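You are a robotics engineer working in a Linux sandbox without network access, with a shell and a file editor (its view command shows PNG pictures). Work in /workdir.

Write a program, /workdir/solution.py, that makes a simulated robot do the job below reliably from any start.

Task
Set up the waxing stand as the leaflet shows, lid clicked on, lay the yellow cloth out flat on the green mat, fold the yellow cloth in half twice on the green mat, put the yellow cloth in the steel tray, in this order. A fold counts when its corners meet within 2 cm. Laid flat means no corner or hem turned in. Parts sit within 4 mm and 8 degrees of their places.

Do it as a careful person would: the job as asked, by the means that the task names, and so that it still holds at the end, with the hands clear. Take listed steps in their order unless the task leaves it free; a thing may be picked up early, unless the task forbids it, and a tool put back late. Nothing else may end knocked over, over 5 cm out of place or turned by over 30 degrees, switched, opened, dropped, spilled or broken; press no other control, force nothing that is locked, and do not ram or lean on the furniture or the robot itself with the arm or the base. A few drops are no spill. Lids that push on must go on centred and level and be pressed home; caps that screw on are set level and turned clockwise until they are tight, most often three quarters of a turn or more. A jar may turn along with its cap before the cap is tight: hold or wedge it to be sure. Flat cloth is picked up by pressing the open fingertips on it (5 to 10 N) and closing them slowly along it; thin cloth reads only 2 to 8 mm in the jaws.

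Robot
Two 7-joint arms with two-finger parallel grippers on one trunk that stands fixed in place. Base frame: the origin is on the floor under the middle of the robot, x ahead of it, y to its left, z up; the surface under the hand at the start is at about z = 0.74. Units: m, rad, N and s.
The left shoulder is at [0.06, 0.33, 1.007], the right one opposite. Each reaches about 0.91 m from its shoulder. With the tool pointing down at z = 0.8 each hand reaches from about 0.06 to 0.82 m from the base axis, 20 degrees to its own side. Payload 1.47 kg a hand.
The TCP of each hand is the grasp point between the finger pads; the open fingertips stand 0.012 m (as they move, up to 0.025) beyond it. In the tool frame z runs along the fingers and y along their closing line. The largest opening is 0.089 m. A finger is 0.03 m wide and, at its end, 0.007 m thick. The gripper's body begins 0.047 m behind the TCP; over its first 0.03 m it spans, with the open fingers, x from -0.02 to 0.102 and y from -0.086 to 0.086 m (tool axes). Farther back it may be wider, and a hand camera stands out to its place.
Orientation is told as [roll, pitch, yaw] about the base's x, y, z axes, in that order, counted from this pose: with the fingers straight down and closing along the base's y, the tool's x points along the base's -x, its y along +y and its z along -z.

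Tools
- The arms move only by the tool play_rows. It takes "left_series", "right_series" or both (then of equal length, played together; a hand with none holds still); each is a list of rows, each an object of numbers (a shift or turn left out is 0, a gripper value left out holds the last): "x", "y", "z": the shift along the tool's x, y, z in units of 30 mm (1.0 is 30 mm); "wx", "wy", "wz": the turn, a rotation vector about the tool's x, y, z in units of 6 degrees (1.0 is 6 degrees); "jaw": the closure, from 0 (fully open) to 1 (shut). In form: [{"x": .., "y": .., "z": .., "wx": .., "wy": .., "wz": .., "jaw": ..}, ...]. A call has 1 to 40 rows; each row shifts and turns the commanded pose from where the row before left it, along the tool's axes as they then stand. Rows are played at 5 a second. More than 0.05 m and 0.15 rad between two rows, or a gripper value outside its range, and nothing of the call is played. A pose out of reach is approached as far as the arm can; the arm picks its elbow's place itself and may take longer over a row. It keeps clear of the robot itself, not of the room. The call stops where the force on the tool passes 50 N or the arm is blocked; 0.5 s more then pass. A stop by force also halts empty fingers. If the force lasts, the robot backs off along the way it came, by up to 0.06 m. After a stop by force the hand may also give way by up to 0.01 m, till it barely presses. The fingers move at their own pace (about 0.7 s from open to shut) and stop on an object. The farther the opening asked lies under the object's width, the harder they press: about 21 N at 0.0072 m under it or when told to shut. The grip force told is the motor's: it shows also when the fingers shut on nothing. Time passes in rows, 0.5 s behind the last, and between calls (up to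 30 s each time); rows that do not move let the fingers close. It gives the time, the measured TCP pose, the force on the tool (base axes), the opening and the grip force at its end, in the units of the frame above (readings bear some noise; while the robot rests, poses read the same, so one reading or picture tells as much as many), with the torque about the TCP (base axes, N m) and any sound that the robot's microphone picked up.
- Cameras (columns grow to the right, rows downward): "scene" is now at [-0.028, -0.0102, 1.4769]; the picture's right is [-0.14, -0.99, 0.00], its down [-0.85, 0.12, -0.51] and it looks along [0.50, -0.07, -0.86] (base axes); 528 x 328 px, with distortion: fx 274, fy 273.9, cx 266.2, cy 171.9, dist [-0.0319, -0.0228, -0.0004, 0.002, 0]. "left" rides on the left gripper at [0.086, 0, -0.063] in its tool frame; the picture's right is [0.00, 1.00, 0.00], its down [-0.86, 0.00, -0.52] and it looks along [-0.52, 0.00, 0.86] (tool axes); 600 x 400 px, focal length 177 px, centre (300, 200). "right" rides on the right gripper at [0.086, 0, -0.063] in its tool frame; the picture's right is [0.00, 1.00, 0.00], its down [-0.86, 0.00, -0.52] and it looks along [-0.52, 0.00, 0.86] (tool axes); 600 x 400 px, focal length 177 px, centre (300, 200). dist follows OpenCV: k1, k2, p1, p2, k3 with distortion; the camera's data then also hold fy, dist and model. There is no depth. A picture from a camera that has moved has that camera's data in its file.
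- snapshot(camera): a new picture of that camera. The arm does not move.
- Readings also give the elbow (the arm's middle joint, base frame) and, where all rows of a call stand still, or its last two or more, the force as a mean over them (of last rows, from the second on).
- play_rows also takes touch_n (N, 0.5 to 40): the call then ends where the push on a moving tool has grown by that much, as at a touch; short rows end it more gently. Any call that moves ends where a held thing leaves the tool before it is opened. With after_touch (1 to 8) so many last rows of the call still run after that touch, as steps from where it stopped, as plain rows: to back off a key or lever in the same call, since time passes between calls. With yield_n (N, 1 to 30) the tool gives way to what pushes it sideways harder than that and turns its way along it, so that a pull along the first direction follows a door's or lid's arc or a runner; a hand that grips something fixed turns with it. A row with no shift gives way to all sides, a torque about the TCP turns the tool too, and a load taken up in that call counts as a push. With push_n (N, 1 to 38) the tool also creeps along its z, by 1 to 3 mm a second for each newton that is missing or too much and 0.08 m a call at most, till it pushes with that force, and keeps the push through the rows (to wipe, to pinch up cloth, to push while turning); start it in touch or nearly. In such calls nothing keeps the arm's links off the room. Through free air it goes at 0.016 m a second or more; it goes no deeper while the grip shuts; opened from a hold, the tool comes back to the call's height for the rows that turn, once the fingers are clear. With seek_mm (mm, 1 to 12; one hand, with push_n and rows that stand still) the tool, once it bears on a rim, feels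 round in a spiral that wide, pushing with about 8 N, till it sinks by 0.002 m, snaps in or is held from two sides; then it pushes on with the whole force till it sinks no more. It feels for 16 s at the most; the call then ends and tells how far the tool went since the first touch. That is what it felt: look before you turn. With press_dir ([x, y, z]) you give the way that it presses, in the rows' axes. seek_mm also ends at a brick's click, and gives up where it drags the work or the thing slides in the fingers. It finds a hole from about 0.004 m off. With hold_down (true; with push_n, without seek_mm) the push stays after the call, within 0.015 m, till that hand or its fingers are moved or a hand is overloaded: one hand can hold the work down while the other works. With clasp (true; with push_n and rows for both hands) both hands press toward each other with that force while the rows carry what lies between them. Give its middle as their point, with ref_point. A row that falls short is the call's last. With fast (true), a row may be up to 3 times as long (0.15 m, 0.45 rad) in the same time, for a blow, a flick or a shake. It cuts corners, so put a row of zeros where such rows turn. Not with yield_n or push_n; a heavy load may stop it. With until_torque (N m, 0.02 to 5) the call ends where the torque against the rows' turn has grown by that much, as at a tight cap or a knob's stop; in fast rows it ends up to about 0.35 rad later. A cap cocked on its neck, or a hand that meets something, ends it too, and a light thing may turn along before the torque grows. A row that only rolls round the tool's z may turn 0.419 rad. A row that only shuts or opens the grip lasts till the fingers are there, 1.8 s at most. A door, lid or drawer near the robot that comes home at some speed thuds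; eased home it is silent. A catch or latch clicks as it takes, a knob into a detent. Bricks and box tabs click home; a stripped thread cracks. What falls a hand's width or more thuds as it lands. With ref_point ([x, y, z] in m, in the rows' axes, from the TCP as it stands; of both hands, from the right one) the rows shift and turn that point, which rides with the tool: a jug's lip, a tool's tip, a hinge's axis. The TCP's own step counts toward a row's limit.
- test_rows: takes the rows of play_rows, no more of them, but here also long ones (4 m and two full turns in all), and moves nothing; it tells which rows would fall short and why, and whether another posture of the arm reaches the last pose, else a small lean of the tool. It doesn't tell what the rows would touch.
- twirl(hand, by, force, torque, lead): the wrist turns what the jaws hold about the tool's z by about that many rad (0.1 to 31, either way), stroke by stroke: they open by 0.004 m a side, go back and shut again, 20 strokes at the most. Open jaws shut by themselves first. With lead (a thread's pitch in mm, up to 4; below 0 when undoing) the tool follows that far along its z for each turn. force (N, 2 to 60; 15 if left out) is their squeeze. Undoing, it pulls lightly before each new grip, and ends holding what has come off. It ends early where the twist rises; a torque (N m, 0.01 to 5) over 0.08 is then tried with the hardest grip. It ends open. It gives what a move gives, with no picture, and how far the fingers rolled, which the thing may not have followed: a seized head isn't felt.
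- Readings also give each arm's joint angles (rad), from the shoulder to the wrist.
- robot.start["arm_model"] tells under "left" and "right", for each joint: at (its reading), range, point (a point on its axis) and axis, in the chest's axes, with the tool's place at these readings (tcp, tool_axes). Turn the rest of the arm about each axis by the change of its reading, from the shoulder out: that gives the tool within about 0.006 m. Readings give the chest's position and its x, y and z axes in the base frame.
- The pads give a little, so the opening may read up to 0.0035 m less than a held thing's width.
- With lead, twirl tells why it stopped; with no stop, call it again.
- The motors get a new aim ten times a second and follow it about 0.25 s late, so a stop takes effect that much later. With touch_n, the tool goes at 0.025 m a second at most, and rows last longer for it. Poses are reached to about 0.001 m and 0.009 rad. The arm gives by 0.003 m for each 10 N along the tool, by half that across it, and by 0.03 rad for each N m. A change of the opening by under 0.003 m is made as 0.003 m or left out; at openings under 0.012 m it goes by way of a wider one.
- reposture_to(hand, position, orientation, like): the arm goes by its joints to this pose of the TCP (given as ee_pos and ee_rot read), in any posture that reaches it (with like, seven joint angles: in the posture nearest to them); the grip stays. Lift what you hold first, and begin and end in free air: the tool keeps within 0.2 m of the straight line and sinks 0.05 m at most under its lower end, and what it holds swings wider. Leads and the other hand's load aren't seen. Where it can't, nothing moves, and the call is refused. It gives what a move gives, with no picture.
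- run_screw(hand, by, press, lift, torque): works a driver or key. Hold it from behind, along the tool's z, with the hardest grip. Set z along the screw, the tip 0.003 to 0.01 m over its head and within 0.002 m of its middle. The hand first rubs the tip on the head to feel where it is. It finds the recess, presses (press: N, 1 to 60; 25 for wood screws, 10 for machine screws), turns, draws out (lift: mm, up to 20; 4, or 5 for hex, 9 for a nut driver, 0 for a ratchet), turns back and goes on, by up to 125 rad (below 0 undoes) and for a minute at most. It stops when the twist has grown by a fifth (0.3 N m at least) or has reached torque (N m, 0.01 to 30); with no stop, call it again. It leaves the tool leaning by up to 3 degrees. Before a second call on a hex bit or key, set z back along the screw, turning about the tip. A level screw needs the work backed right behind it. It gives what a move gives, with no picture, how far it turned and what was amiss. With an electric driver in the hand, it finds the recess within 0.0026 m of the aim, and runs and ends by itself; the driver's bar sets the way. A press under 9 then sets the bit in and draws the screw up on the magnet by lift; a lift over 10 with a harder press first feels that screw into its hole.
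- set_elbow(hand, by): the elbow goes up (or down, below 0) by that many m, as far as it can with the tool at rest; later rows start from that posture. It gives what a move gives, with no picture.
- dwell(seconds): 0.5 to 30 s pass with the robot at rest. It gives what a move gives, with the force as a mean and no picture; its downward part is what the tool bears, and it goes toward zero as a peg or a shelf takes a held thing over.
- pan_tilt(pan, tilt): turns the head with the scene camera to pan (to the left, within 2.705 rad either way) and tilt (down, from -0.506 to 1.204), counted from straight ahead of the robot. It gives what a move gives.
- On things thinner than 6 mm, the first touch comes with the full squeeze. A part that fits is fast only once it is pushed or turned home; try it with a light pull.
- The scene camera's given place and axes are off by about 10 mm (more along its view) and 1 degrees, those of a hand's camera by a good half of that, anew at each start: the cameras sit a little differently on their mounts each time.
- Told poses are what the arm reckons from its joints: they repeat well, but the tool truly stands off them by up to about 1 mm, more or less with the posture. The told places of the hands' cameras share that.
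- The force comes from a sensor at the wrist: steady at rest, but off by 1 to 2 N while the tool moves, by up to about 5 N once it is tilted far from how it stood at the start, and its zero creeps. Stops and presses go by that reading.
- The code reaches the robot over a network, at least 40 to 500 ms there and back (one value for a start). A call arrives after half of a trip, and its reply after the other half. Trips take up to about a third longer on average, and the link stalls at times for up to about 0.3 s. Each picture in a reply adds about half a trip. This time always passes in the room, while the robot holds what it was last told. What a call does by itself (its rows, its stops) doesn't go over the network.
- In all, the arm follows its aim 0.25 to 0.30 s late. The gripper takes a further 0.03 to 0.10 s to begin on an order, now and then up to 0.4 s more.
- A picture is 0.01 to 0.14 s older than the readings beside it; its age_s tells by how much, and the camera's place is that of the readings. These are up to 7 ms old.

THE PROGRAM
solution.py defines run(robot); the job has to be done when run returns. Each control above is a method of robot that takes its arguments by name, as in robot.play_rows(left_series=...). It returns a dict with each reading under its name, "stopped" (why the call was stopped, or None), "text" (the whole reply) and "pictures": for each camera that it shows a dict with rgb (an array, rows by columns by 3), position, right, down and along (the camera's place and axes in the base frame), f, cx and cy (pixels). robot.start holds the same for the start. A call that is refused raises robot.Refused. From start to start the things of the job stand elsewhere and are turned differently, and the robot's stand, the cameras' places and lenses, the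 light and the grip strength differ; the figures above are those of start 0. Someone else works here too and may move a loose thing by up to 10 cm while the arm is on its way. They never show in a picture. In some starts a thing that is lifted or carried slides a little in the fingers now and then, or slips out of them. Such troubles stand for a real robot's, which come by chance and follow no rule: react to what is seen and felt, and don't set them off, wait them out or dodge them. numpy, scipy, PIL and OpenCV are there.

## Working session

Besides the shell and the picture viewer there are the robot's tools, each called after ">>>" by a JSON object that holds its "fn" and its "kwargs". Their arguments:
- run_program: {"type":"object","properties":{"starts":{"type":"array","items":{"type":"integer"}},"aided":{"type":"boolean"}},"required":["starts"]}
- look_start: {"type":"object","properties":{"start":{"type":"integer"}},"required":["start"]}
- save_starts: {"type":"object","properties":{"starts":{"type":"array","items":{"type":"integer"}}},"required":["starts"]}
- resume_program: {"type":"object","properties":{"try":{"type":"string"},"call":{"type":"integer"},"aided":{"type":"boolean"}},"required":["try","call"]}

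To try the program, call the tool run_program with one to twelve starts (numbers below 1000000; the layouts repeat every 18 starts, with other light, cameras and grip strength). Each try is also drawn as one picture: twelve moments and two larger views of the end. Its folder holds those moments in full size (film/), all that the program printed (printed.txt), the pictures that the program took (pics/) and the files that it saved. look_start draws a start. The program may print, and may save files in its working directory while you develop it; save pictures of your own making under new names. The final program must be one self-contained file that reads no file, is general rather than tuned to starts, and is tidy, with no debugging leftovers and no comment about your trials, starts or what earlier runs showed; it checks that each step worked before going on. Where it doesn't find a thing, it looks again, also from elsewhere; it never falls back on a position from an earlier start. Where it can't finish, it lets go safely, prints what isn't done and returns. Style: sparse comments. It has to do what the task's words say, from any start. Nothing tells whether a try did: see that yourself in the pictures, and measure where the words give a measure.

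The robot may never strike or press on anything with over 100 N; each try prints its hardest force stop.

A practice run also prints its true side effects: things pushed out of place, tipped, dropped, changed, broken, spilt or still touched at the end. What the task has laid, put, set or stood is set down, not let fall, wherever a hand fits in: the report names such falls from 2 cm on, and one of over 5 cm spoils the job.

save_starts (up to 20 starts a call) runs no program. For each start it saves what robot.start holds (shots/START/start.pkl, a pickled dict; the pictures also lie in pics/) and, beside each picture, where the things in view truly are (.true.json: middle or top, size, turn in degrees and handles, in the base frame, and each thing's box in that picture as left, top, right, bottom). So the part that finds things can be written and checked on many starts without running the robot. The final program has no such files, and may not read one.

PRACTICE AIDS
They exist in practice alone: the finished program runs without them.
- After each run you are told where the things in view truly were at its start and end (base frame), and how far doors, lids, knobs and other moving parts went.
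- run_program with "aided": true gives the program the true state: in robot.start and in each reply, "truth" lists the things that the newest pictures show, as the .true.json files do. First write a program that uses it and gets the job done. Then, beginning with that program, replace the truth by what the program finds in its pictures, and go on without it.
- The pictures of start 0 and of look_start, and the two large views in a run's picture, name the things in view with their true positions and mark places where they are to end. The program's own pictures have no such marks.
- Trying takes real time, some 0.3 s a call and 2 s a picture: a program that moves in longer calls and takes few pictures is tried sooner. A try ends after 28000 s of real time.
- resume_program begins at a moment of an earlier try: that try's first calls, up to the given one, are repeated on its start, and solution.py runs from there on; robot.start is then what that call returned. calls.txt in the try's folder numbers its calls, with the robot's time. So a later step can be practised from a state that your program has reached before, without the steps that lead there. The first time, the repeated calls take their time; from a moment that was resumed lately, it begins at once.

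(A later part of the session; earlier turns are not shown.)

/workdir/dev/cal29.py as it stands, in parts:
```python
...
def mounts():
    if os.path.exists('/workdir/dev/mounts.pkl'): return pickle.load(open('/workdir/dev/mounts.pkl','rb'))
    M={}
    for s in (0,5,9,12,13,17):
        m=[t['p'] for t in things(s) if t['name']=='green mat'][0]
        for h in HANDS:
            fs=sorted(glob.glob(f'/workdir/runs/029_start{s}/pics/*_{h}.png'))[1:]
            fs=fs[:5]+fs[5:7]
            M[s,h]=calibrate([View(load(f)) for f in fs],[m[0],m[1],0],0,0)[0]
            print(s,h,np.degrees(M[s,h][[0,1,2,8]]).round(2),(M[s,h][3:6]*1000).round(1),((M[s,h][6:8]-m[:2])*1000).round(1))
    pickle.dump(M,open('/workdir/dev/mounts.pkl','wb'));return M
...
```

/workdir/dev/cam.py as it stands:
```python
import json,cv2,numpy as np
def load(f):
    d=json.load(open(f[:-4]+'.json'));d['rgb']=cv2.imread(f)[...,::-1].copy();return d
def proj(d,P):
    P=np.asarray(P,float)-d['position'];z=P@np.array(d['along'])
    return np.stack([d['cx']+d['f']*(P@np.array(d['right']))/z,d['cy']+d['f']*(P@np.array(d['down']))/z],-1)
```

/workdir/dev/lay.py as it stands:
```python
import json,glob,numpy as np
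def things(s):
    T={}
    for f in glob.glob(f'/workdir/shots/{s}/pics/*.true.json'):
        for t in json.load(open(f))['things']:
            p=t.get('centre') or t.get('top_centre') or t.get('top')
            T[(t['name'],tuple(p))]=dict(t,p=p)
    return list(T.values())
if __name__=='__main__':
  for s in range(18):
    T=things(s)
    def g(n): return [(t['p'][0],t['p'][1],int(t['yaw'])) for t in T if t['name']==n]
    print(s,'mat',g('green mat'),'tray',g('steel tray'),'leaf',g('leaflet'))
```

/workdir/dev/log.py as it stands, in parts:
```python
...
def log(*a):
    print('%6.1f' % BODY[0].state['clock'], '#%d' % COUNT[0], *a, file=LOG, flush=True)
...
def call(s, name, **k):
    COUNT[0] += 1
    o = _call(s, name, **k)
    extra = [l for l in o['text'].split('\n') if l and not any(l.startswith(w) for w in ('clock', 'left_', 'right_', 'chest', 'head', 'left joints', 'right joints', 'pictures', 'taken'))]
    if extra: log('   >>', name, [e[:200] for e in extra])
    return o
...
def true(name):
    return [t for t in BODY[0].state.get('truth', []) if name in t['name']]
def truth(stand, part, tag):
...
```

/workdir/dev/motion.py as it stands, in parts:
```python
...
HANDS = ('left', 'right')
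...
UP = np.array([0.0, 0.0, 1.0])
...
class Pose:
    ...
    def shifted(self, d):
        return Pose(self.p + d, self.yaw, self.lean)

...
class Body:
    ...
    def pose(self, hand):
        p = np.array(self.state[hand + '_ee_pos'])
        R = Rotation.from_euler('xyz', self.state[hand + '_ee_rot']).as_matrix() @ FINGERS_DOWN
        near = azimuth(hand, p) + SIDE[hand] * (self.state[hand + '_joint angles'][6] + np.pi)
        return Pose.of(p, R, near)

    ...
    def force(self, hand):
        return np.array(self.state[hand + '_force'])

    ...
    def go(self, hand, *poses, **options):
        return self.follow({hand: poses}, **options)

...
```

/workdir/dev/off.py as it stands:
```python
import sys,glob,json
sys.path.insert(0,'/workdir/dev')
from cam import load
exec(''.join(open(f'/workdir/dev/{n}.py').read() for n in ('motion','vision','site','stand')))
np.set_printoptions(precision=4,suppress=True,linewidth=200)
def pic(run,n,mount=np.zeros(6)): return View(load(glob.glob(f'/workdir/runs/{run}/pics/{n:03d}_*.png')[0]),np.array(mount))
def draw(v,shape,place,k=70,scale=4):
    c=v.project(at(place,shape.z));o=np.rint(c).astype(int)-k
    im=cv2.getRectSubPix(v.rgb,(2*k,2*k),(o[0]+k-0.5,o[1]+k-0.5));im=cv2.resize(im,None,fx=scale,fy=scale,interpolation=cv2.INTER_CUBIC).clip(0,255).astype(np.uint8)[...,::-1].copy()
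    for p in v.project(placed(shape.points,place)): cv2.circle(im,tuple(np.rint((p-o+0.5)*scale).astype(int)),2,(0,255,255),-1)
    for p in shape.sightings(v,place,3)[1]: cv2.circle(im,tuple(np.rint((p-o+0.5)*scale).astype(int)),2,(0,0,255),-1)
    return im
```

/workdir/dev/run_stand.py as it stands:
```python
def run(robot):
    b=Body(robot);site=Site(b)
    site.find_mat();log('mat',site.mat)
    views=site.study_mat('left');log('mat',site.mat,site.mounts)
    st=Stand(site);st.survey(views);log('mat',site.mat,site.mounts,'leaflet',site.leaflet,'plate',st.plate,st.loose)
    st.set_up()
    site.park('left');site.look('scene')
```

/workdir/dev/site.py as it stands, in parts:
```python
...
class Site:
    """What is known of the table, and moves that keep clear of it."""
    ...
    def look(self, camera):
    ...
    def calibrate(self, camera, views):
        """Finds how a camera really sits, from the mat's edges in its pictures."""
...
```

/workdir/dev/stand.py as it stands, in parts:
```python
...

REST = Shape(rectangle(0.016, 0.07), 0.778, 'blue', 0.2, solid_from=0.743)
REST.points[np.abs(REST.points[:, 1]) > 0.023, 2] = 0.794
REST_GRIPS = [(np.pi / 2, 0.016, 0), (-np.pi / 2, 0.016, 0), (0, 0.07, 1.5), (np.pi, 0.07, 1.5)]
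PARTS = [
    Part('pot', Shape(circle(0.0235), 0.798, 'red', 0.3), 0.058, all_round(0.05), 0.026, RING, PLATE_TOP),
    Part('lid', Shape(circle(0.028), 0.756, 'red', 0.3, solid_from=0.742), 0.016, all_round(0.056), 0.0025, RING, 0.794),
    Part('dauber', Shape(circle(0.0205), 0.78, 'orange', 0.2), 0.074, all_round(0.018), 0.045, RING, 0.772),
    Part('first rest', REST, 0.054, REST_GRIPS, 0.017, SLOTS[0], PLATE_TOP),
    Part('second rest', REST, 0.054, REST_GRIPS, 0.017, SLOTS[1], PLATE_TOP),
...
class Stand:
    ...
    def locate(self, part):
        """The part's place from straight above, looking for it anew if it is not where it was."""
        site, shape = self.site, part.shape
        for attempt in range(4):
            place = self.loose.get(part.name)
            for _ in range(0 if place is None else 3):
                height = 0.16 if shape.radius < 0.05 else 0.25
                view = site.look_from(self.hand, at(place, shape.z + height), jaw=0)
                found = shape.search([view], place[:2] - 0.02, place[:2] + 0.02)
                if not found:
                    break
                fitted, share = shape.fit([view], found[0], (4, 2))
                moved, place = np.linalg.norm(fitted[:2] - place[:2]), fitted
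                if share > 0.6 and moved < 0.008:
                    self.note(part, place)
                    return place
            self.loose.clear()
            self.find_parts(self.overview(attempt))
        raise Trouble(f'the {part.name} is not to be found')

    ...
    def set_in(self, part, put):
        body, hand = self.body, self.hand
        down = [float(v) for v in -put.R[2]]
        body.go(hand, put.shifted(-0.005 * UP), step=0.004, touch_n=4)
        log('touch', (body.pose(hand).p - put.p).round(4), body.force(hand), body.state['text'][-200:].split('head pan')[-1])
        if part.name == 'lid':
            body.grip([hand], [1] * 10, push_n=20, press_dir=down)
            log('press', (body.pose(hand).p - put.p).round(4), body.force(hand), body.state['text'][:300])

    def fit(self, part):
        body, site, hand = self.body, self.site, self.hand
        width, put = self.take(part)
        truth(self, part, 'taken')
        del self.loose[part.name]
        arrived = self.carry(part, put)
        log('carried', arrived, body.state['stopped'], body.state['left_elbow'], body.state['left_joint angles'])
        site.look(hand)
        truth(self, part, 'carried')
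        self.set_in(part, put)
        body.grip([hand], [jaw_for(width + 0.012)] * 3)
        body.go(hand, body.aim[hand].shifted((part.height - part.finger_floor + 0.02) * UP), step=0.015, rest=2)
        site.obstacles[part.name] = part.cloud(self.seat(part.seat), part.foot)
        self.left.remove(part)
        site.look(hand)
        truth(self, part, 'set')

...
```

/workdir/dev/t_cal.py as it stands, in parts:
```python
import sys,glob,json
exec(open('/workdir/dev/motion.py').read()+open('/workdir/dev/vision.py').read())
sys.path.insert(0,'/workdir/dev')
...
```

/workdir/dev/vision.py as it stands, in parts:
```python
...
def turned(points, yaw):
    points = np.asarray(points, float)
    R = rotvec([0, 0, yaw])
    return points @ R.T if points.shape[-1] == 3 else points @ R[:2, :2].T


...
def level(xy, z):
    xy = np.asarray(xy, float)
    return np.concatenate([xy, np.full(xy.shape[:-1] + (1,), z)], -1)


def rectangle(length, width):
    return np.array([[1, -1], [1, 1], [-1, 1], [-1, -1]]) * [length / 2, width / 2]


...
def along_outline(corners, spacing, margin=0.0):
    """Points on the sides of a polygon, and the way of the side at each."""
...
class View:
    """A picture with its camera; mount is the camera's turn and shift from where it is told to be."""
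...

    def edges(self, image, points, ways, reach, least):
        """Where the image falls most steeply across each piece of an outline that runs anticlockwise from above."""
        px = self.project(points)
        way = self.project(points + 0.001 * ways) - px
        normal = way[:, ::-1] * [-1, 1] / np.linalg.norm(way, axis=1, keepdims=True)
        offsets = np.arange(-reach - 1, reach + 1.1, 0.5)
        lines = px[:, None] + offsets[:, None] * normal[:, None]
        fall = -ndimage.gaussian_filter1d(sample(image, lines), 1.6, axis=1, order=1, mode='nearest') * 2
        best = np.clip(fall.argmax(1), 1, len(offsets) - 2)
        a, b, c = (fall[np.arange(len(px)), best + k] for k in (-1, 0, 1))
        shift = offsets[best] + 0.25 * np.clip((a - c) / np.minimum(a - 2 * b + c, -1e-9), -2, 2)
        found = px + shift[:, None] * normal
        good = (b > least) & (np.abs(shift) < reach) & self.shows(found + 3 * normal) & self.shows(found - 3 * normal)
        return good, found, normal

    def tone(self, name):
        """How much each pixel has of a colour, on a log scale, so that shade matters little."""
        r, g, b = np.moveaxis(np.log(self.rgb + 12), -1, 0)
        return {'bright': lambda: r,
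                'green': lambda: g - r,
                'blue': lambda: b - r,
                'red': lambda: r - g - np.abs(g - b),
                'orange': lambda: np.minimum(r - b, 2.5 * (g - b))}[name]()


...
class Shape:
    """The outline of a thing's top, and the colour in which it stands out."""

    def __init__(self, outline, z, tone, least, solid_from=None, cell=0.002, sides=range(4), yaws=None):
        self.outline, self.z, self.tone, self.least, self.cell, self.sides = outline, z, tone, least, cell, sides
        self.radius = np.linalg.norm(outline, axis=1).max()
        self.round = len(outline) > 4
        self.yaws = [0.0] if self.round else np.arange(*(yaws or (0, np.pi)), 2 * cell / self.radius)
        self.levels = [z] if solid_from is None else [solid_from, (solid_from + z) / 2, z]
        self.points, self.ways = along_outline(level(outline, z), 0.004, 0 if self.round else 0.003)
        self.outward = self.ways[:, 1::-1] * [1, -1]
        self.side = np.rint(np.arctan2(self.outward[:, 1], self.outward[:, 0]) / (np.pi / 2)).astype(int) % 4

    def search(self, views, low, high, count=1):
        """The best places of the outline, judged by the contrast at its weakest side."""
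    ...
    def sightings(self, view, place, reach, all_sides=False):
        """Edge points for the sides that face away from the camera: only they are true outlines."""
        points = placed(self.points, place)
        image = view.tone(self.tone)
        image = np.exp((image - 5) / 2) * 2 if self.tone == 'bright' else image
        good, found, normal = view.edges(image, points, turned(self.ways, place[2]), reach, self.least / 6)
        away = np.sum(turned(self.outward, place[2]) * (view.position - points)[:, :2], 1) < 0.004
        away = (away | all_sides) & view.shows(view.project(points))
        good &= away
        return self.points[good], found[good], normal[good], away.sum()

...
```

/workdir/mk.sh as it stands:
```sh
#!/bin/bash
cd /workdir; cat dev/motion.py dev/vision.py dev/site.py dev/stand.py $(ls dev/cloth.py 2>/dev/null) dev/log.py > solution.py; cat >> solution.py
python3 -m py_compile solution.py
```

View /workdir/v/a.png

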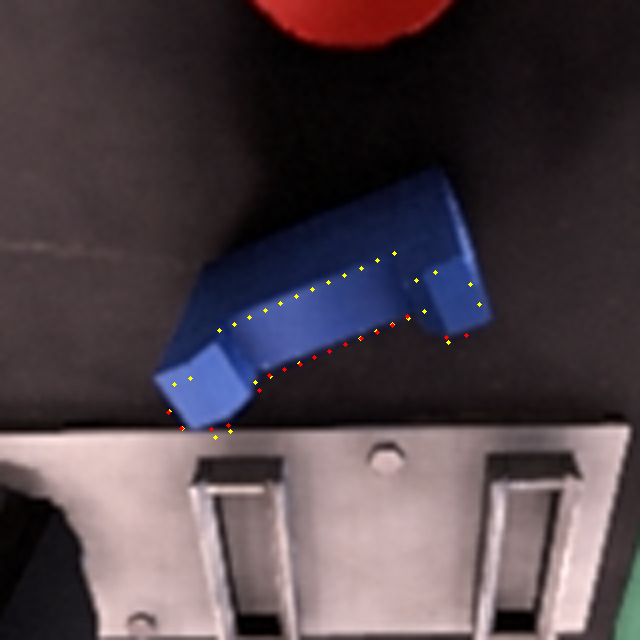

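```bash
cd /workdir; python3 - <<'E'
s=open('/workdir/dev/stand.py').read()
s=s.replace('''REST = Shape(rectangle(0.016, 0.07), 0.778, 'blue', 0.2, solid_from=0.743)
REST.points[np.abs(REST.points[:, 1]) > 0.023, 2] = 0.794
''','''REST = Shape(rectangle(0.016, 0.07), 0.788, 'blue', 0.2, solid_from=0.743)
REST.points[:, 2] = np.interp(np.abs(REST.points[:, 1]), [0.0215, 0.022, 0.027], [0.778, 0.789, 0.794])
''').replace("shape.fit([view], found[0], (4, 2))","shape.fit([view], found[0])")
open('/workdir/dev/stand.py','w').write(s)
s=open('/workdir/dev/vision.py').read()
s=s.replace("along_outline(level(outline, z), 0.004, 0 if self.round else 0.003)","along_outline(level(outline, z), min(0.005, self.radius / 20), 0 if self.round else 0.002)")
open('/workdir/dev/vision.py','w').write(s)
exec(open('/workdir/dev/off.py').read())
mt=np.array([-0.0037,-0.0015,-0.0143,-0.001,-0.0006,0.0004])
ims=[]
for f in sorted(glob.glob('/workdir/runs/032_start0/pics/*left.png')):
    v=View(load(f),mt);p=np.array([0.43,0.245,0.4])
    if v.position[2]>0.97 or np.linalg.norm(v.position[:2]-p[:2])>0.1: continue
    r=REST.search([v],p[:2]-0.02,p[:2]+0.02);q,sh=REST.fit([v],r[0] if r else p)
    print(f[-12:],v.position,'%.2f'%REST.last,r[0]-p,(q-p),'%.2f'%sh)
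    if f[-12:-9] in('091','110'): ims.append(draw(v,REST,q,70))
cv2.imwrite('/workdir/v/a.png',np.hstack(ims))
E
```

```text
055_left.png [0.5089 0.2349 0.9155] 0.51 [0.     0.002  0.0456] [-0.0027  0.0003  0.0455] 0.93
091_left.png [0.4321 0.2406 0.9478] 0.59 [-0.002   0.      0.0456] [ 0.0007 -0.0005  0.0036] 0.63
093_left.png [0.4312 0.2434 0.9479] 0.59 [-0.002   0.      0.0456] [-0.0022 -0.0016  0.0047] 0.57
096_left.png [0.4285 0.2474 0.9481] 0.62 [-0.002   0.      0.0456] [ 0.001  -0.0005  0.003 ] 0.68
105_left.png [0.4338 0.2395 0.9482] 0.60 [0.     0.     0.0456] [-0.001  -0.001   0.0105] 0.55
107_left.png [0.4325 0.2468 0.9475] 0.59 [0.     0.     0.0456] [-0.0008 -0.0009  0.0113] 0.56
110_left.png [0.4351 0.2433 0.9474] 0.58 [0.     0.     0.0456] [-0.001  -0.0009  0.0121] 0.56
140_left.png [0.4335 0.2406 0.9472] 0.55 [ 0.      0.     -0.0658] [ 0.0006 -0.0002 -0.0553] 0.43
143_left.png [0.432  0.2468 0.9473] 0.58 [0.     0.     0.0456] [-0.001  -0.0009  0.0119] 0.55
145_left.png [0.432  0.2468 0.9472] 0.58 [0.     0.     0.0456] [-0.001  -0.0008  0.0111] 0.54
169_left.png [0.4337 0.2405 0.9465] 0.51 [0.     0.     0.0456] [-0.001  -0.0006  0.0085] 0.56
171_left.png [0.4323 0.247  0.9466] 0.56 [0.     0.     0.0456] [-0.0011 -0.0009  0.0107] 0.54
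173_left.png [0.4322 0.2461 0.9466] 0.55 [0.     0.     0.0456] [-0.0009 -0.0008  0.0109] 0.54
```

View /workdir/v/a.png

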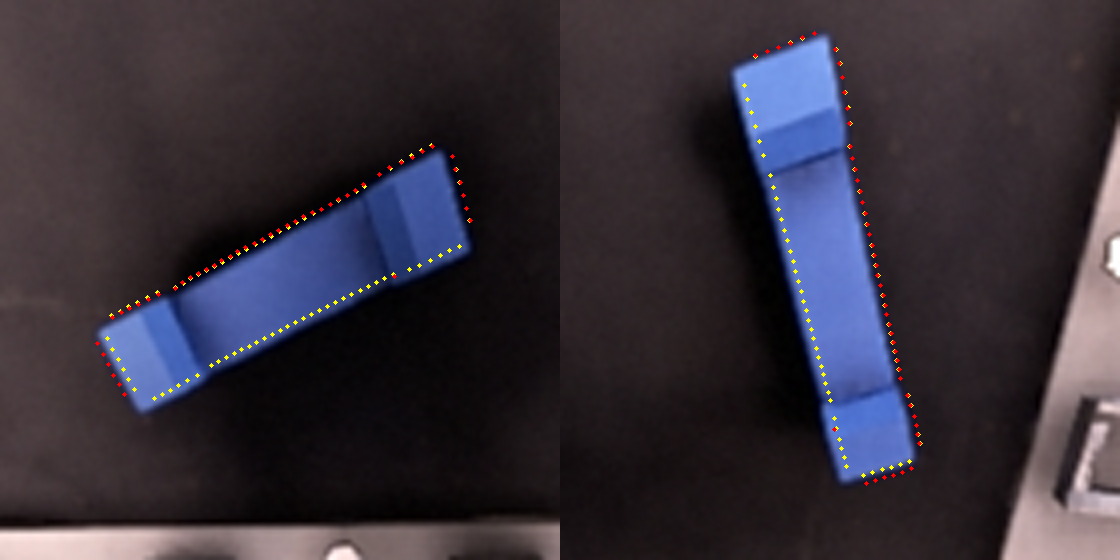

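```bash
cd /workdir; python3 - <<'E'
s=open('/workdir/dev/vision.py').read()
s=s.replace('''    def tone(self, name):
        """How much each pixel has of a colour, on a log scale, so that shade matters little."""
        r, g, b = np.moveaxis(np.log(self.rgb + 12), -1, 0)
''','''    def tone(self, name, linear=False):
        """How much each pixel has of a colour. On the log scale shade matters little; the linear keeps edges true."""
        r, g, b = np.moveaxis(self.rgb if linear else np.log(self.rgb + 12), -1, 0)
''')
s=s.replace('''        image = view.tone(self.tone)
        image = np.exp((image - 5) / 2) * 2 if self.tone == 'bright' else image
        good, found, normal = view.edges(image, points, turned(self.ways, place[2]), reach, self.least / 6)
''','''        good, found, normal = view.edges(view.tone(self.tone, linear=True), points, turned(self.ways, place[2]), reach)
''').replace("ways, reach, least):","ways, reach, least=2.5):")
open('/workdir/dev/vision.py','w').write(s)
exec(open('/workdir/dev/off.py').read())
mt=np.array([-0.0037,-0.0015,-0.0143,-0.001,-0.0006,0.0004])
for sh,p in ((REST,[0.43,0.245,0.4]),(PARTS[0].shape,[0.537,0.386,0]),(PARTS[1].shape,[0.51,0.237,0]),(PARTS[2].shape,[0.383,0.382,0])):
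  p=np.array(p)
  for f in sorted(glob.glob('/workdir/runs/032_start0/pics/*left.png'))[:33]:
    v=View(load(f),mt)
    if v.position[2]>0.97 or np.linalg.norm(v.position[:2]-p[:2])>0.1: continue
    r=sh.search([v],p[:2]-0.02,p[:2]+0.02);q,s=sh.fit([v],r[0] if r else p)
    print(f[-12:],v.position,'%.2f'%getattr(sh,'last',0),(q-p),'%.2f'%s)
# calibration with the chroma edge
from lay import things
class B: pass
for s in (0,5,9,12,13,17):
    m=[t['p'] for t in things(s) if t['name']=='green mat'][0]
    for h in HANDS:
        site=Site(None);site.mat=np.array([m[0]+.01,m[1]-.01,0.01])
        ok=site.calibrate(h,[View(load(f)) for f in sorted(glob.glob(f'/workdir/runs/029_start{s}/pics/*_{h}.png'))[1:8]])
        x=site.mounts.get(h,np.zeros(6));print(s,h,ok,np.degrees(x[:3]).round(2),(x[3:]*1000).round(1),((site.mat[:2]-m[:2])*1000).round(1),np.degrees(site.mat[2]).round(2))
E
```

```text
055_left.png [0.5089 0.2349 0.9155] 0.51 [-0.0012 -0.0005  0.0148] 0.98
091_left.png [0.4321 0.2406 0.9478] 0.59 [-0.0009  0.0001  0.0029] 1.00
093_left.png [0.4312 0.2434 0.9479] 0.59 [-0.0008  0.0002  0.0023] 1.00
096_left.png [0.4285 0.2474 0.9481] 0.62 [-0.0005  0.0002  0.0013] 1.00
105_left.png [0.4338 0.2395 0.9482] 0.60 [-0.0001 -0.      0.0038] 1.00
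107_left.png [0.4325 0.2468 0.9475] 0.59 [0.0004 0.0002 0.0019] 1.00
110_left.png [0.4351 0.2433 0.9474] 0.58 [0.0004 0.0003 0.0016] 1.00
037_left.png [0.5381 0.3857 0.959 ] 0.44 [-0.0002 -0.0005  0.0051] 0.68
040_left.png [0.6237 0.3843 0.8961] 0.44 [ 0.0005 -0.0024 -0.0192] 0.61
076_left.png [0.4702 0.3835 0.9127] 0.44 [0. 0. 0.] 0.00
055_left.png [0.5089 0.2349 0.9155] 0.84 [-0.0006 -0.0002 -0.0031] 1.00
058_left.png [0.5954 0.2389 0.8519] 0.82 [ 0.0004  0.     -0.1203] 1.00
091_left.png [0.4321 0.2406 0.9478] 0.82 [0. 0. 0.] 0.00
093_left.png [0.4312 0.2434 0.9479] 0.82 [0. 0. 0.] 0.00
096_left.png [0.4285 0.2474 0.9481] 0.82 [0. 0. 0.] 0.00
105_left.png [0.4338 0.2395 0.9482] 0.82 [0. 0. 0.] 0.00
107_left.png [0.4325 0.2468 0.9475] 0.82 [0. 0. 0.] 0.00
110_left.png [0.4351 0.2433 0.9474] 0.82 [0. 0. 0.] 0.00
034_left.png [0.32   0.3431 0.9503] 0.00 [ 0.0007  0.0014 -0.0393] 0.23
048_left.png [0.4045 0.3654 0.9052] 0.84 [-0.0009  0.0003 -0.0563] 0.99
053_left.png [0.4051 0.3651 0.9126] 0.82 [-0.0009  0.0002 -0.0463] 0.95
065_left.png [0.4061 0.3652 0.926 ] 0.83 [-0.0009  0.0001 -0.0599] 0.97
072_left.png [0.4063 0.3651 0.9024] 0.83 [-0.0009  0.0003 -0.0446] 0.99
074_left.png [0.3852 0.3846 0.9389] 0.83 [-0.0006 -0.      0.0114] 1.00
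076_left.png [0.4702 0.3835 0.9127] 0.52 [-0.0023 -0.0003  0.1038] 0.83
084_left.png [0.4054 0.3661 0.9495] 0.52 [-0.0072 -0.003  -0.1451] 0.04
089_left.png [0.4054 0.366  0.9554] 0.52 [-0.017  -0.0026 -0.64  ] 0.16
0 left True [-0.09  0.04 -0.85] [-0.  -0.7 -0.6] [-0.7 -0.6] -0.03
0 right True [-0.24  0.51  0.03] [-0.5  4.   2.3] [-1.  -1.4] -0.08
5 left True [-0.54 -0.06  0.55] [ 3.2  1.5 -5.8] [-1.6  0. ] -0.07
5 right True [-0.15  0.76 -0.05] [-3.9 -6.1  5.8] [-0.5  0.5] -0.06
9 left True [-0.56 -0.09  0.73] [ 0.1  7.9 -5.9] [0.  0.1] -0.1
9 right True [-0.29  0.27  0.52] [-1.6  1.8 -1.4] [ 0.3 -0.6] 0.02
12 left True [0.32 0.35 0.55] [1.9 2.9 6.7] [-0.3  0.3] 0.0
12 right True [-0.33  0.49 -0.5 ] [ 2.1 -3.1  3.5] [ 0.8 -0.2] 0.01
13 left True [-0.3  -0.12  0.5 ] [ 2.1 -5.   1.8] [ 0.5 -1. ] 0.09
13 right True [-0.4  -0.08 -0.45] [-3.3  0.8 -8.6] [-1.  -0.7] 0.01
17 left True [-0.21  0.43 -0.41] [-3.6 -0.5 -4.5] [-0.3  0.2] -0.07
17 right True [0.56 0.55 0.37] [ 2.5 -2.7  6.4] [0.4 0.6] -0.0
```

```bash
cd /workdir; python3 - <<'E'
s=open('/workdir/dev/vision.py').read()
s=s.replace("sides=range(4), yaws=None):","sides=range(4), yaws=None, edge=None):")
s=s.replace("        self.radius = np.linalg","        self.edge = edge or tone\n        self.radius = np.linalg")
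s=s.replace("view.edges(view.tone(self.tone, linear=True)","view.edges(view.tone(self.edge, linear=True)")
s=s.replace("                'green': lambda","                'dark': lambda: -g,\n                'green': lambda")
open('/workdir/dev/vision.py','w').write(s)
s=open('/workdir/dev/stand.py').read()
s=s.replace("0.798, 'red', 0.3), 0.058","0.798, 'red', 0.25, edge='dark'), 0.058").replace("RING, 0.794)","RING, 0.798)").replace("RING, 0.772)","RING, 0.774)")
s=s.replace(s[s.index("        down = [float(v)"):s.index("    def fit(self, part)")],'''        body.go(hand, put.shifted(-0.005 * UP), step=0.004, touch_n=4)
        log('touch', (body.pose(hand).p - put.p).round(4), body.force(hand))
        if part.name == 'lid':
            for depth in np.arange(0, 0.011, 0.001):
                body.go(hand, put.shifted(-depth * UP), rest=1)
                log('press', depth, (body.pose(hand).p - put.p).round(4), body.force(hand))
                if 'snap' in body.state['text']:
                    break
            self.site.look(hand)
            truth(self, part, 'pressed')

''')
open('/workdir/dev/stand.py','w').write(s)
s=open('/workdir/dev/log.py').read()
s=s.replace("    if extra: log(","    extra = [e for e in extra if 'changed by as much' not in e and not (name == 'set_elbow' and 'out of reach' in e)]\n    if extra: log(")
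open('/workdir/dev/log.py','w').write(s)
E
./mk.sh < dev/run_stand.py
```

```text
(no output)
```

>>> {"fn": "run_program", "kwargs": {"starts": [0,9,13,17], "aided": true}}

```text
start 0: the program ran to its end; ended at 217 s after 120 calls; force stops 0; side effects: none; picture: runs/033_start0/film.png
truly, at the start (base frame, m): wax pot middle [0.537, 0.386, 0.769], turned -16.0 degrees; felt dauber middle [0.383, 0.382, 0.777], turned -5.0 degrees; billet rest middle [0.43, 0.245, 0.767], turned 23.0 degrees; billet rest middle [0.6, 0.287, 0.767], turned -104.0 degrees; sample billet middle [0.55, 0.465, 0.752], turned 175.0 degrees; pot lid middle [0.51, 0.237, 0.748], turned -161.0 degrees; yellow cloth middle [0.429, -0.445, 0.763], its own corners [[0.423, -0.402, 0.745], [0.339, -0.497, 0.774], [0.42, -0.467, 0.774], [0.565, -0.412, 0.741]], 28% lying open; green mat top [0.435, -0.055, 0.743], turned -90.0 degrees; wax tray top [0.403, -0.431, 0.744], turned -117.0 degrees; steel tray middle [0.403, -0.431, 0.752], turned -117.0 degrees; leaflet middle [0.789, 0.153, 0.873], turned -90.0 degrees
truly, at the end (base frame, m): wax pot middle [0.32, 0.365, 0.777], turned -17.0 degrees; felt dauber middle [0.319, 0.365, 0.811], turned -5.0 degrees; billet rest middle [0.32, 0.275, 0.775], turned 90.0 degrees; billet rest middle [0.509, 0.255, 0.767], turned -99.0 degrees; sample billet middle [0.321, 0.207, 0.784], turned 92.0 degrees; pot lid middle [0.32, 0.365, 0.806], turned -165.0 degrees; yellow cloth middle [0.429, -0.445, 0.763], its own corners [[0.423, -0.402, 0.745], [0.339, -0.497, 0.774], [0.42, -0.467, 0.774], [0.565, -0.412, 0.741]], 28% lying open; green mat top [0.435, -0.055, 0.743], turned -90.0 degrees; wax tray top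 [0.403, -0.431, 0.744], turned -117.0 degrees; steel tray middle [0.403, -0.431, 0.752], turned -117.0 degrees

start 9: the program ran to its end; ended at 207 s after 121 calls; force stops 0; side effects: none; picture: runs/033_start9/film.png
truly, at the start (base frame, m): wax pot middle [0.485, 0.148, 0.769], turned -152.0 degrees; felt dauber middle [0.293, 0.392, 0.777], turned 164.0 degrees; billet rest middle [0.426, 0.244, 0.767], turned 126.0 degrees; billet rest middle [0.558, 0.216, 0.767], turned 167.0 degrees; sample billet middle [0.392, 0.393, 0.752], turned 78.0 degrees; pot lid middle [0.371, 0.15, 0.748], turned 165.0 degrees; yellow cloth middle [0.448, -0.466, 0.763], its own corners [[0.429, -0.427, 0.745], [0.38, -0.544, 0.774], [0.447, -0.49, 0.774], [0.566, -0.39, 0.741]], 28% lying open; green mat top [0.385, -0.105, 0.743], turned -90.0 degrees; leaflet middle [0.729, 0.172, 0.873], turned -80.0 degrees; steel tray middle [0.418, -0.461, 0.752], turned -98.0 degrees
truly, at the end (base frame, m): wax pot middle [0.271, 0.315, 0.777], turned -153.0 degrees; felt dauber middle [0.27, 0.314, 0.811], turned 164.0 degrees; billet rest middle [0.27, 0.135, 0.775], turned 90.0 degrees; billet rest middle [0.271, 0.225, 0.775], turned -90.0 degrees; sample billet middle [0.27, 0.181, 0.8], turned 90.0 degrees; pot lid middle [0.271, 0.315, 0.806], turned 135.0 degrees; yellow cloth middle [0.448, -0.466, 0.763], its own corners [[0.429, -0.427, 0.745], [0.38, -0.544, 0.774], [0.447, -0.49, 0.774], [0.566, -0.39, 0.741]], 28% lying open; green mat top [0.385, -0.105, 0.743], turned -90.0 degrees; wax tray top [0.418, -0.461, 0.744], turned -98.0 degrees; steel tray middle [0.418, -0.461, 0.752], turned -98.0 degrees

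start 13: the program ran to its end; ended at 225 s after 127 calls; force stops 0; side effects: none; picture: runs/033_start13/film.png
truly, at the start (base frame, m): wax pot middle [0.39, 0.065, 0.769], turned 144.0 degrees; felt dauber middle [0.352, 0.239, 0.777], turned 171.0 degrees; billet rest middle [0.474, 0.129, 0.767], turned 16.0 degrees; billet rest middle [0.513, 0.044, 0.767], turned 92.0 degrees; sample billet middle [0.462, 0.292, 0.752], turned -26.0 degrees; pot lid middle [0.39, 0.167, 0.748], turned 93.0 degrees; yellow cloth middle [0.413, -0.595, 0.763], its own corners [[0.402, -0.554, 0.745], [0.33, -0.658, 0.774], [0.407, -0.618, 0.774], [0.544, -0.546, 0.741]], 28% lying open; green mat top [0.385, -0.205, 0.743], turned -90.0 degrees; wax tray top [0.385, -0.585, 0.744], turned -110.0 degrees; steel tray middle [0.385, -0.585, 0.752], turned -110.0 degrees; leaflet middle [0.706, 0.082, 0.873], turned -84.0 degrees
truly, at the end (base frame, m): wax pot middle [0.27, 0.214, 0.777], turned 177.0 degrees; felt dauber middle [0.269, 0.214, 0.811], turned 172.0 degrees; billet rest middle [0.269, 0.035, 0.775], turned 90.0 degrees; billet rest middle [0.269, 0.124, 0.775], turned 90.0 degrees; sample billet middle [0.268, 0.076, 0.8], turned -90.0 degrees; pot lid middle [0.27, 0.214, 0.806], turned 91.0 degrees; yellow cloth middle [0.413, -0.595, 0.763], its own corners [[0.402, -0.554, 0.745], [0.33, -0.658, 0.774], [0.407, -0.618, 0.774], [0.544, -0.546, 0.741]], 28% lying open; green mat top [0.385, -0.205, 0.743], turned -90.0 degrees; steel tray middle [0.385, -0.585, 0.752], turned -110.0 degrees

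start 17: the program crashed; ended at 271 s after 138 calls; force stops 0; side effects: none; picture: runs/033_start17/film.png
truly, at the start (base frame, m): wax pot middle [0.663, 0.2, 0.769], turned -87.0 degrees; felt dauber middle [0.683, 0.424, 0.777], turned 177.0 degrees; billet rest middle [0.796, 0.21, 0.767], turned 28.0 degrees; billet rest middle [0.88, 0.437, 0.767], turned -88.0 degrees; sample billet middle [0.722, 0.504, 0.752], turned 179.0 degrees; pot lid middle [0.678, 0.349, 0.748], turned 13.0 degrees; yellow cloth middle [0.692, -0.397, 0.763], its own corners [[0.659, -0.37, 0.745], [0.662, -0.496, 0.774], [0.7, -0.42, 0.775], [0.769, -0.28, 0.741]], 28% lying open; green mat top [0.685, -0.055, 0.743], turned -90.0 degrees; wax tray top [0.663, -0.405, 0.744], turned -74.0 degrees
truly, at the end (base frame, m): wax pot middle [0.571, 0.365, 0.777], turned -94.0 degrees; felt dauber middle [0.57, 0.365, 0.811], turned 178.0 degrees; billet rest middle [0.57, 0.275, 0.775], turned 90.0 degrees; billet rest middle [0.88, 0.437, 0.767], turned -88.0 degrees; sample billet middle [0.722, 0.504, 0.752], turned 179.0 degrees; pot lid middle [0.571, 0.365, 0.806], turned -16.0 degrees; yellow cloth middle [0.692, -0.397, 0.763], its own corners [[0.659, -0.37, 0.745], [0.662, -0.496, 0.774], [0.7, -0.42, 0.775], [0.769, -0.28, 0.741]], 28% lying open; green mat top [0.685, -0.055, 0.743], turned -90.0 degrees; leaflet middle [1.052, 0.344, 0.873], turned -87.0 degrees
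Traceback (most recent call last):
  File "solution.py", line 867, in run
    st.set_up()
    ~~~~~~~~~^^
  File "solution.py", line 831, in set_up
    self.fit(self.left[0])
    ~~~~~~~~^^^^^^^^^^^^^^
  File "solution.py", line 814, in fit
    width, put = self.take(part)
                 ~~~~~~~~~^^^^^^
  File "solution.py", line 771, in take
    place = self.locate(part)
  File "solution.py", line 729, in locate
    raise Trouble(f'the {part.name} is not to be found')
<run_path>.Trouble: the second rest is not to be found
```

```bash
cd /workdir; for s in 0 9; do echo == $s; grep -v "mat \[" runs/033_start$s/log.txt | cut -c1-170; done
```

```text
== 0
  63.1 #31 check pot [ 0.0002 -0.     -0.006 ] 1.0 lean [ 0. -0.] w 0.05
  69.8 #34 grip 0.0483 [ 0.3  0.1 -0.1]
  69.8 #34    TRUE taken pot rel tcp [ -0.2   0.1 -20.5] rel seat [217.8  20.5] z [0.74, 0.798] tilt 0 yaw 74
  74.5 #36 carried True None [-0.033, 0.2401, 1.2751] [-0.574, -0.597, 0.508, 2.911, 0.389, 0.808, -0.422]
  74.5 #37    TRUE carried pot rel tcp [  0.    0.5 -20.6] rel seat [-0.2  0.5] z [0.793, 0.851] tilt 0 yaw 75
  78.2 #38 touch [ 0.0006 -0.0001  0.0006] [ 0.  -0.2  0.7]
  81.5 #41    TRUE set pot rel tcp [  1.1   0.6 -72.6] rel seat [0.8 0.5] z [0.748, 0.806] tilt 0 yaw 75
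  87.7 #46 check lid [-0.0003  0.0003  0.0212] 1.0 lean [ 0. -0.] w 0.056
  92.5 #49 grip 0.0548 [0.1 0.1 0. ]
  92.5 #49    TRUE taken lid rel tcp [  0.2   0.6 -17.1] rel seat [ 190.8 -127.5] z [0.74, 0.756] tilt 0 yaw -72
  97.1 #51 carried True None [-0.057, 0.256, 1.2709] [-0.442, -0.648, 0.339, 2.883, 0.258, 0.894, -0.332]
  97.1 #52    TRUE carried lid rel tcp [  0.4  -0.4 -17. ] rel seat [-0.2 -0.5] z [0.843, 0.859] tilt 0 yaw -72
 100.6 #53 touch [ 0.    -0.     0.002] [ 0.5 -0.2  0.7]
 101.6 #54 press 0.0 [0.0003 0.0001 0.0018] [-1.1 -0.3  4.9]
 102.7 #55 press 0.001 [0.0005 0.0002 0.0018] [-0.6 -0.5  6.8]
 103.8 #56 press 0.002 [0.0008 0.0005 0.0016] [-1.6 -0.6  9.2]
 104.8 #57 press 0.003 [0.0013 0.0005 0.0012] [-2.2 -0.9 10.9]
 105.9 #58    >> play_rows ['heard: snap']
 105.9 #58 press 0.004 [ 0.0012  0.0002 -0.0025] [-0.6  0.6 12.3]
 105.9 #59    TRUE pressed lid rel tcp [ -0.4   0.3 -14.1] rel seat [0.8 0.5] z [0.798, 0.814] tilt 0 yaw -75
 110.3 #62    TRUE set lid rel tcp [  2.5   0.9 -41.6] rel seat [0.8 0.5] z [0.798, 0.814] tilt 0 yaw -75
 115.3 #66 check dauber [-0.0028 -0.0001 -0.0202] 0.84 lean [ 0. -0.] w 0.018
 120.8 #69 grip 0.0181 [0.  0.  0.2]
 120.8 #69    TRUE taken dauber rel tcp [ -0.5  -0.2 -33.2] rel seat [63.8 16.5] z [0.74, 0.814] tilt 0 yaw 85
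 124.6 #71 carried True None [-0.0658, 0.254, 1.266] [-0.433, -0.686, 0.302, 2.841, 0.236, 0.981, -0.328]
 124.6 #72    TRUE carried dauber rel tcp [  0.2  -0.1 -32.7] rel seat [-0.2  0.5] z [0.819, 0.893] tilt 0 yaw 85
 128.1 #73 touch [0.0006 0.0004 0.0007] [0.  0.1 0.4]
 131.9 #76    TRUE set dauber rel tcp [ -0.2   0.2 -82.2] rel seat [-0.2  0.5] z [0.774, 0.848] tilt 0 yaw 85
 139.2 #80 check first rest [-0.0002  0.0005  0.0053] 0.9 lean [ 0. -0.] w 0.016
 150.1 #83 grip 0.016 [ 0.1 -0.1  0.3]
 150.1 #83    TRUE taken first rest rel tcp [ -0.3   0.8 -14.8] rel seat [109.8 -29.5] z [0.74, 0.794] tilt 0 yaw -67
 155.3 #85 carried True None [-0.048, 0.266, 1.2769] [-0.3, -0.574, 0.595, 2.911, 0.45, 0.775, -0.119]
 155.3 #86    TRUE carried first rest rel tcp [ -0.8   0.4 -14.9] rel seat [-1.2  0.5] z [0.792, 0.847] tilt 0 yaw 0
 158.9 #87 touch [0.0005 0.0001 0.0001] [0.4 0.2 1.5]
 162.2 #90    TRUE set first rest rel tcp [ -0.1   0.3 -71.4] rel seat [-0.2  0.5] z [0.748, 0.802] tilt 0 yaw 0
 167.7 #94 check second rest [-0.0008  0.0002 -0.0012] 0.91 lean [ 0. -0.] w 0.016
 173.5 #97 grip 0.016 [ 0.2  0.1 -0.1]
 173.5 #97    TRUE taken second rest rel tcp [  0.9   0.1 -14.3] rel seat [280.8 102.5] z [0.74, 0.794] tilt 0 yaw -13
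 176.8 #99    >> play_rows ['stopped in row 8 (left hand): the held thing left the tool; the commanded pose is now the measured one']
 176.8 #99 carried False stopped in row 8 (left hand): the held thing left the tool; the commanded pose is now the measured one [0.0909, 0.307, 1.302] [-0.469, -0.075, 0.
 176.8 #100    TRUE carried second rest rel tcp [ 58.5  21.5 -91. ] rel seat [189.8  70.5] z [0.74, 0.794] tilt 0 yaw -9
 185.7 #101 touch [-0.      0.0009 -0.0044] [ 0.  -0.3  0. ]
 189.1 #104    TRUE set second rest rel tcp [  0.1  90.1 -67.9] rel seat [-0.2 90.5] z [0.748, 0.802] tilt 0 yaw 0
 195.6 #108 check billet [ 0.0001 -0.0002 -0.0003] 1.0 lean [ 0. -0.] w 0.04
 200.9 #111 grip 0.0399 [ 0.2 -0.1  0.4]
 200.9 #111    TRUE taken billet rel tcp [ -0.3   0.2 -16.8] rel seat [230.8 234.5] z [0.74, 0.764] tilt 0 yaw 85
 206.6 #113 carried True None [-0.0529, 0.305, 1.2811] [-0.028, -0.553, 0.435, 2.843, 0.298, 0.834, -1.428]
 206.6 #114    TRUE carried billet rel tcp [  0.    0.4 -17.2] rel seat [-0.2  0.5] z [0.829, 0.854] tilt 1 yaw 0
 210.1 #115 touch [ 0.0006 -0.      0.004 ] [ 0.1 -0.2 -0.6]
 213.2 #118    TRUE set billet rel tcp [  1.4 -22.4 -73.6] rel seat [  1.8 -22.5] z [0.754, 0.814] tilt 15 yaw 2
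== 9
  62.1 #31 check pot [0.0012 0.0001 0.0018] 1.0 lean [-0.22  0.  ] w 0.05
  67.4 #34 grip 0.0501 [ 0.  -0.1  0.1]
  67.4 #34    TRUE taken pot rel tcp [ -1.1   0.2 -23.4] rel seat [ 215.1 -166.8] z [0.74, 0.798] tilt 0 yaw -62
  72.1 #36 carried True None [-0.0481, 0.304, 1.283] [-0.138, -0.553, 0.211, 2.882, 0.138, 1.037, -0.058]
  72.1 #37    TRUE carried pot rel tcp [ -1.9   0.2 -23.3] rel seat [0.1 0.2] z [0.793, 0.851] tilt 0 yaw -62
  75.5 #38 touch [0.0007 0.0001 0.0009] [ 0.   0.2 -0.3]
  78.8 #41    TRUE set pot rel tcp [ -1.6  -0.2 -75.3] rel seat [1.1 0.2] z [0.748, 0.806] tilt 0 yaw -63
  84.6 #45 check lid [ 0.0006  0.0002 -0.0556] 1.0 lean [-0.13 -0.08] w 0.056
  90.3 #48 grip 0.054 [0.2 0.3 0.2]
  90.3 #48    TRUE taken lid rel tcp [ -1.4  -0.8 -18.1] rel seat [ 101.1 -163.8] z [0.74, 0.756] tilt 0 yaw 75
  94.8 #50 carried True None [-0.0889, 0.294, 1.2621] [-0.157, -0.712, 0.232, 2.897, 0.171, 1.103, -0.079]
  94.8 #51    TRUE carried lid rel tcp [ -2.2  -0.4 -17.8] rel seat [-0.9 -0.8] z [0.844, 0.86] tilt 0 yaw 45
  97.8 #52 touch [-0.0003  0.0001  0.0075] [-0.1  0.2  0.2]
  98.9 #53 press 0.0 [-0.0001 -0.0002  0.0011] [-0.9  1.   6.5]
  99.9 #54 press 0.001 [ 0.0011 -0.0004  0.0012] [0.1 1.2 6.2]
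 100.9 #55 press 0.002 [ 0.0012 -0.0005  0.001 ] [-0.5  1.   7.5]
 101.9 #56 press 0.003 [ 0.0013 -0.0006  0.0006] [-1.   0.8  9.5]
 102.9 #57    >> play_rows ['heard: snap']
 102.9 #57 press 0.004 [ 0.0013 -0.0004 -0.0005] [ 0.2  1.2 10. ]
 102.9 #58    TRUE pressed lid rel tcp [ -2.3  -0.4 -17.1] rel seat [ 1.1 -0.8] z [0.797, 0.816] tilt 2 yaw 45
 106.9 #61    TRUE set lid rel tcp [ -0.7   0.6 -48.4] rel seat [1.1 0.2] z [0.798, 0.814] tilt 0 yaw 45
 114.0 #66 check dauber [-0.0026  0.0023  0.041 ] 0.8 lean [-0.11  0.11] w 0.018
 119.2 #69 grip 0.0176 [ 0.   0.2 -0.3]
 119.2 #69    TRUE taken dauber rel tcp [ -1.3   1.8 -34.9] rel seat [23.1 77.2] z [0.74, 0.814] tilt 0 yaw 74
 122.9 #71 carried True None [-0.1139, 0.3062, 1.2469] [-0.065, -0.803, 0.237, 2.89, 0.08, 1.157, -0.73]
 122.9 #72    TRUE carried dauber rel tcp [ -1.1   0.9 -35. ] rel seat [-0.9 -0.8] z [0.818, 0.892] tilt 0 yaw 74
 126.3 #73 touch [-0.     -0.0004  0.0004] [0.  0.7 0.7]
 129.5 #76    TRUE set dauber rel tcp [ -0.7   1.  -83.7] rel seat [ 0.1 -0.8] z [0.774, 0.848] tilt 0 yaw 74
 136.3 #80 check first rest [-0.0008  0.0005  0.0031] 0.86 lean [0.03 0.15] w 0.016
 141.8 #83 grip 0.016 [0.2 0.2 0. ]
 141.8 #83    TRUE taken first rest rel tcp [  1.    3.1 -16.4] rel seat [289.2  -8.8] z [0.74, 0.794] tilt 0 yaw 77
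 147.7 #85 carried True None [-0.053, 0.3051, 1.2809] [-0.01, -0.55, 0.469, 2.885, 0.367, 0.937, 0.134]
 147.7 #86    TRUE carried first rest rel tcp [ -2.2   0.2 -15.9] rel seat [-0.8  0.2] z [0.792, 0.847] tilt 0 yaw 0
 151.1 #87 touch [ 0.0005  0.0001 -0.0004] [0.2 0.1 1. ]
 154.3 #90    TRUE set first rest rel tcp [ -2.4   0.2 -73.4] rel seat [-0.8  0.2] z [0.748, 0.802] tilt 0 yaw 0
 159.5 #94 check second rest [0.0002 0.0004 0.0071] 0.94 lean [0. 0.] w 0.016
 165.6 #97 grip 0.016 [0.2 0.1 0. ]
 165.6 #97    TRUE taken second rest rel tcp [  1.1   0.2 -15.1] rel seat [156.2 108.2] z [0.74, 0.794] tilt 0 yaw 36
 169.9 #99 carried True None [-0.0479, 0.3109, 1.284] [0.136, -0.497, 0.684, 2.84, 0.457, 0.756, 0.414]
 169.9 #100    TRUE carried second rest rel tcp [  1.5   0.4 -14.9] rel seat [0.2 0.2] z [0.793, 0.847] tilt 0 yaw 0
 173.3 #101 touch [-0.0007 -0.0002  0.0004] [0.4 0.3 0.6]
 176.6 #104    TRUE set second rest rel tcp [  0.6   0.1 -71.9] rel seat [0.2 0.2] z [0.748, 0.802] tilt 0 yaw 0
 184.4 #108 check billet [-0.0002  0.0001 -0.    ] 1.0 lean [0. 0.] w 0.04
 189.2 #111 grip 0.04 [ 0.2 -0.2  0.2]
 189.2 #111    TRUE taken billet rel tcp [  0.4   0.2 -14.2] rel seat [123.2 212.2] z [0.74, 0.764] tilt 0 yaw -12
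 194.5 #113 carried True None [-0.1131, 0.2819, 1.2441] [-0.072, -0.77, 0.752, 2.875, 0.606, 0.984, 1.714]
 194.5 #114    TRUE carried billet rel tcp [  0.1  -0.2 -14.2] rel seat [0.2 0.2] z [0.831, 0.857] tilt 1 yaw 0
 197.8 #115 touch [0.0002 0.0005 0.0021] [ 0.2  0.  -0.8]
 200.9 #118    TRUE set billet rel tcp [  0.    0.4 -55.5] rel seat [0.2 1.2] z [0.788, 0.812] tilt 0 yaw 0
```

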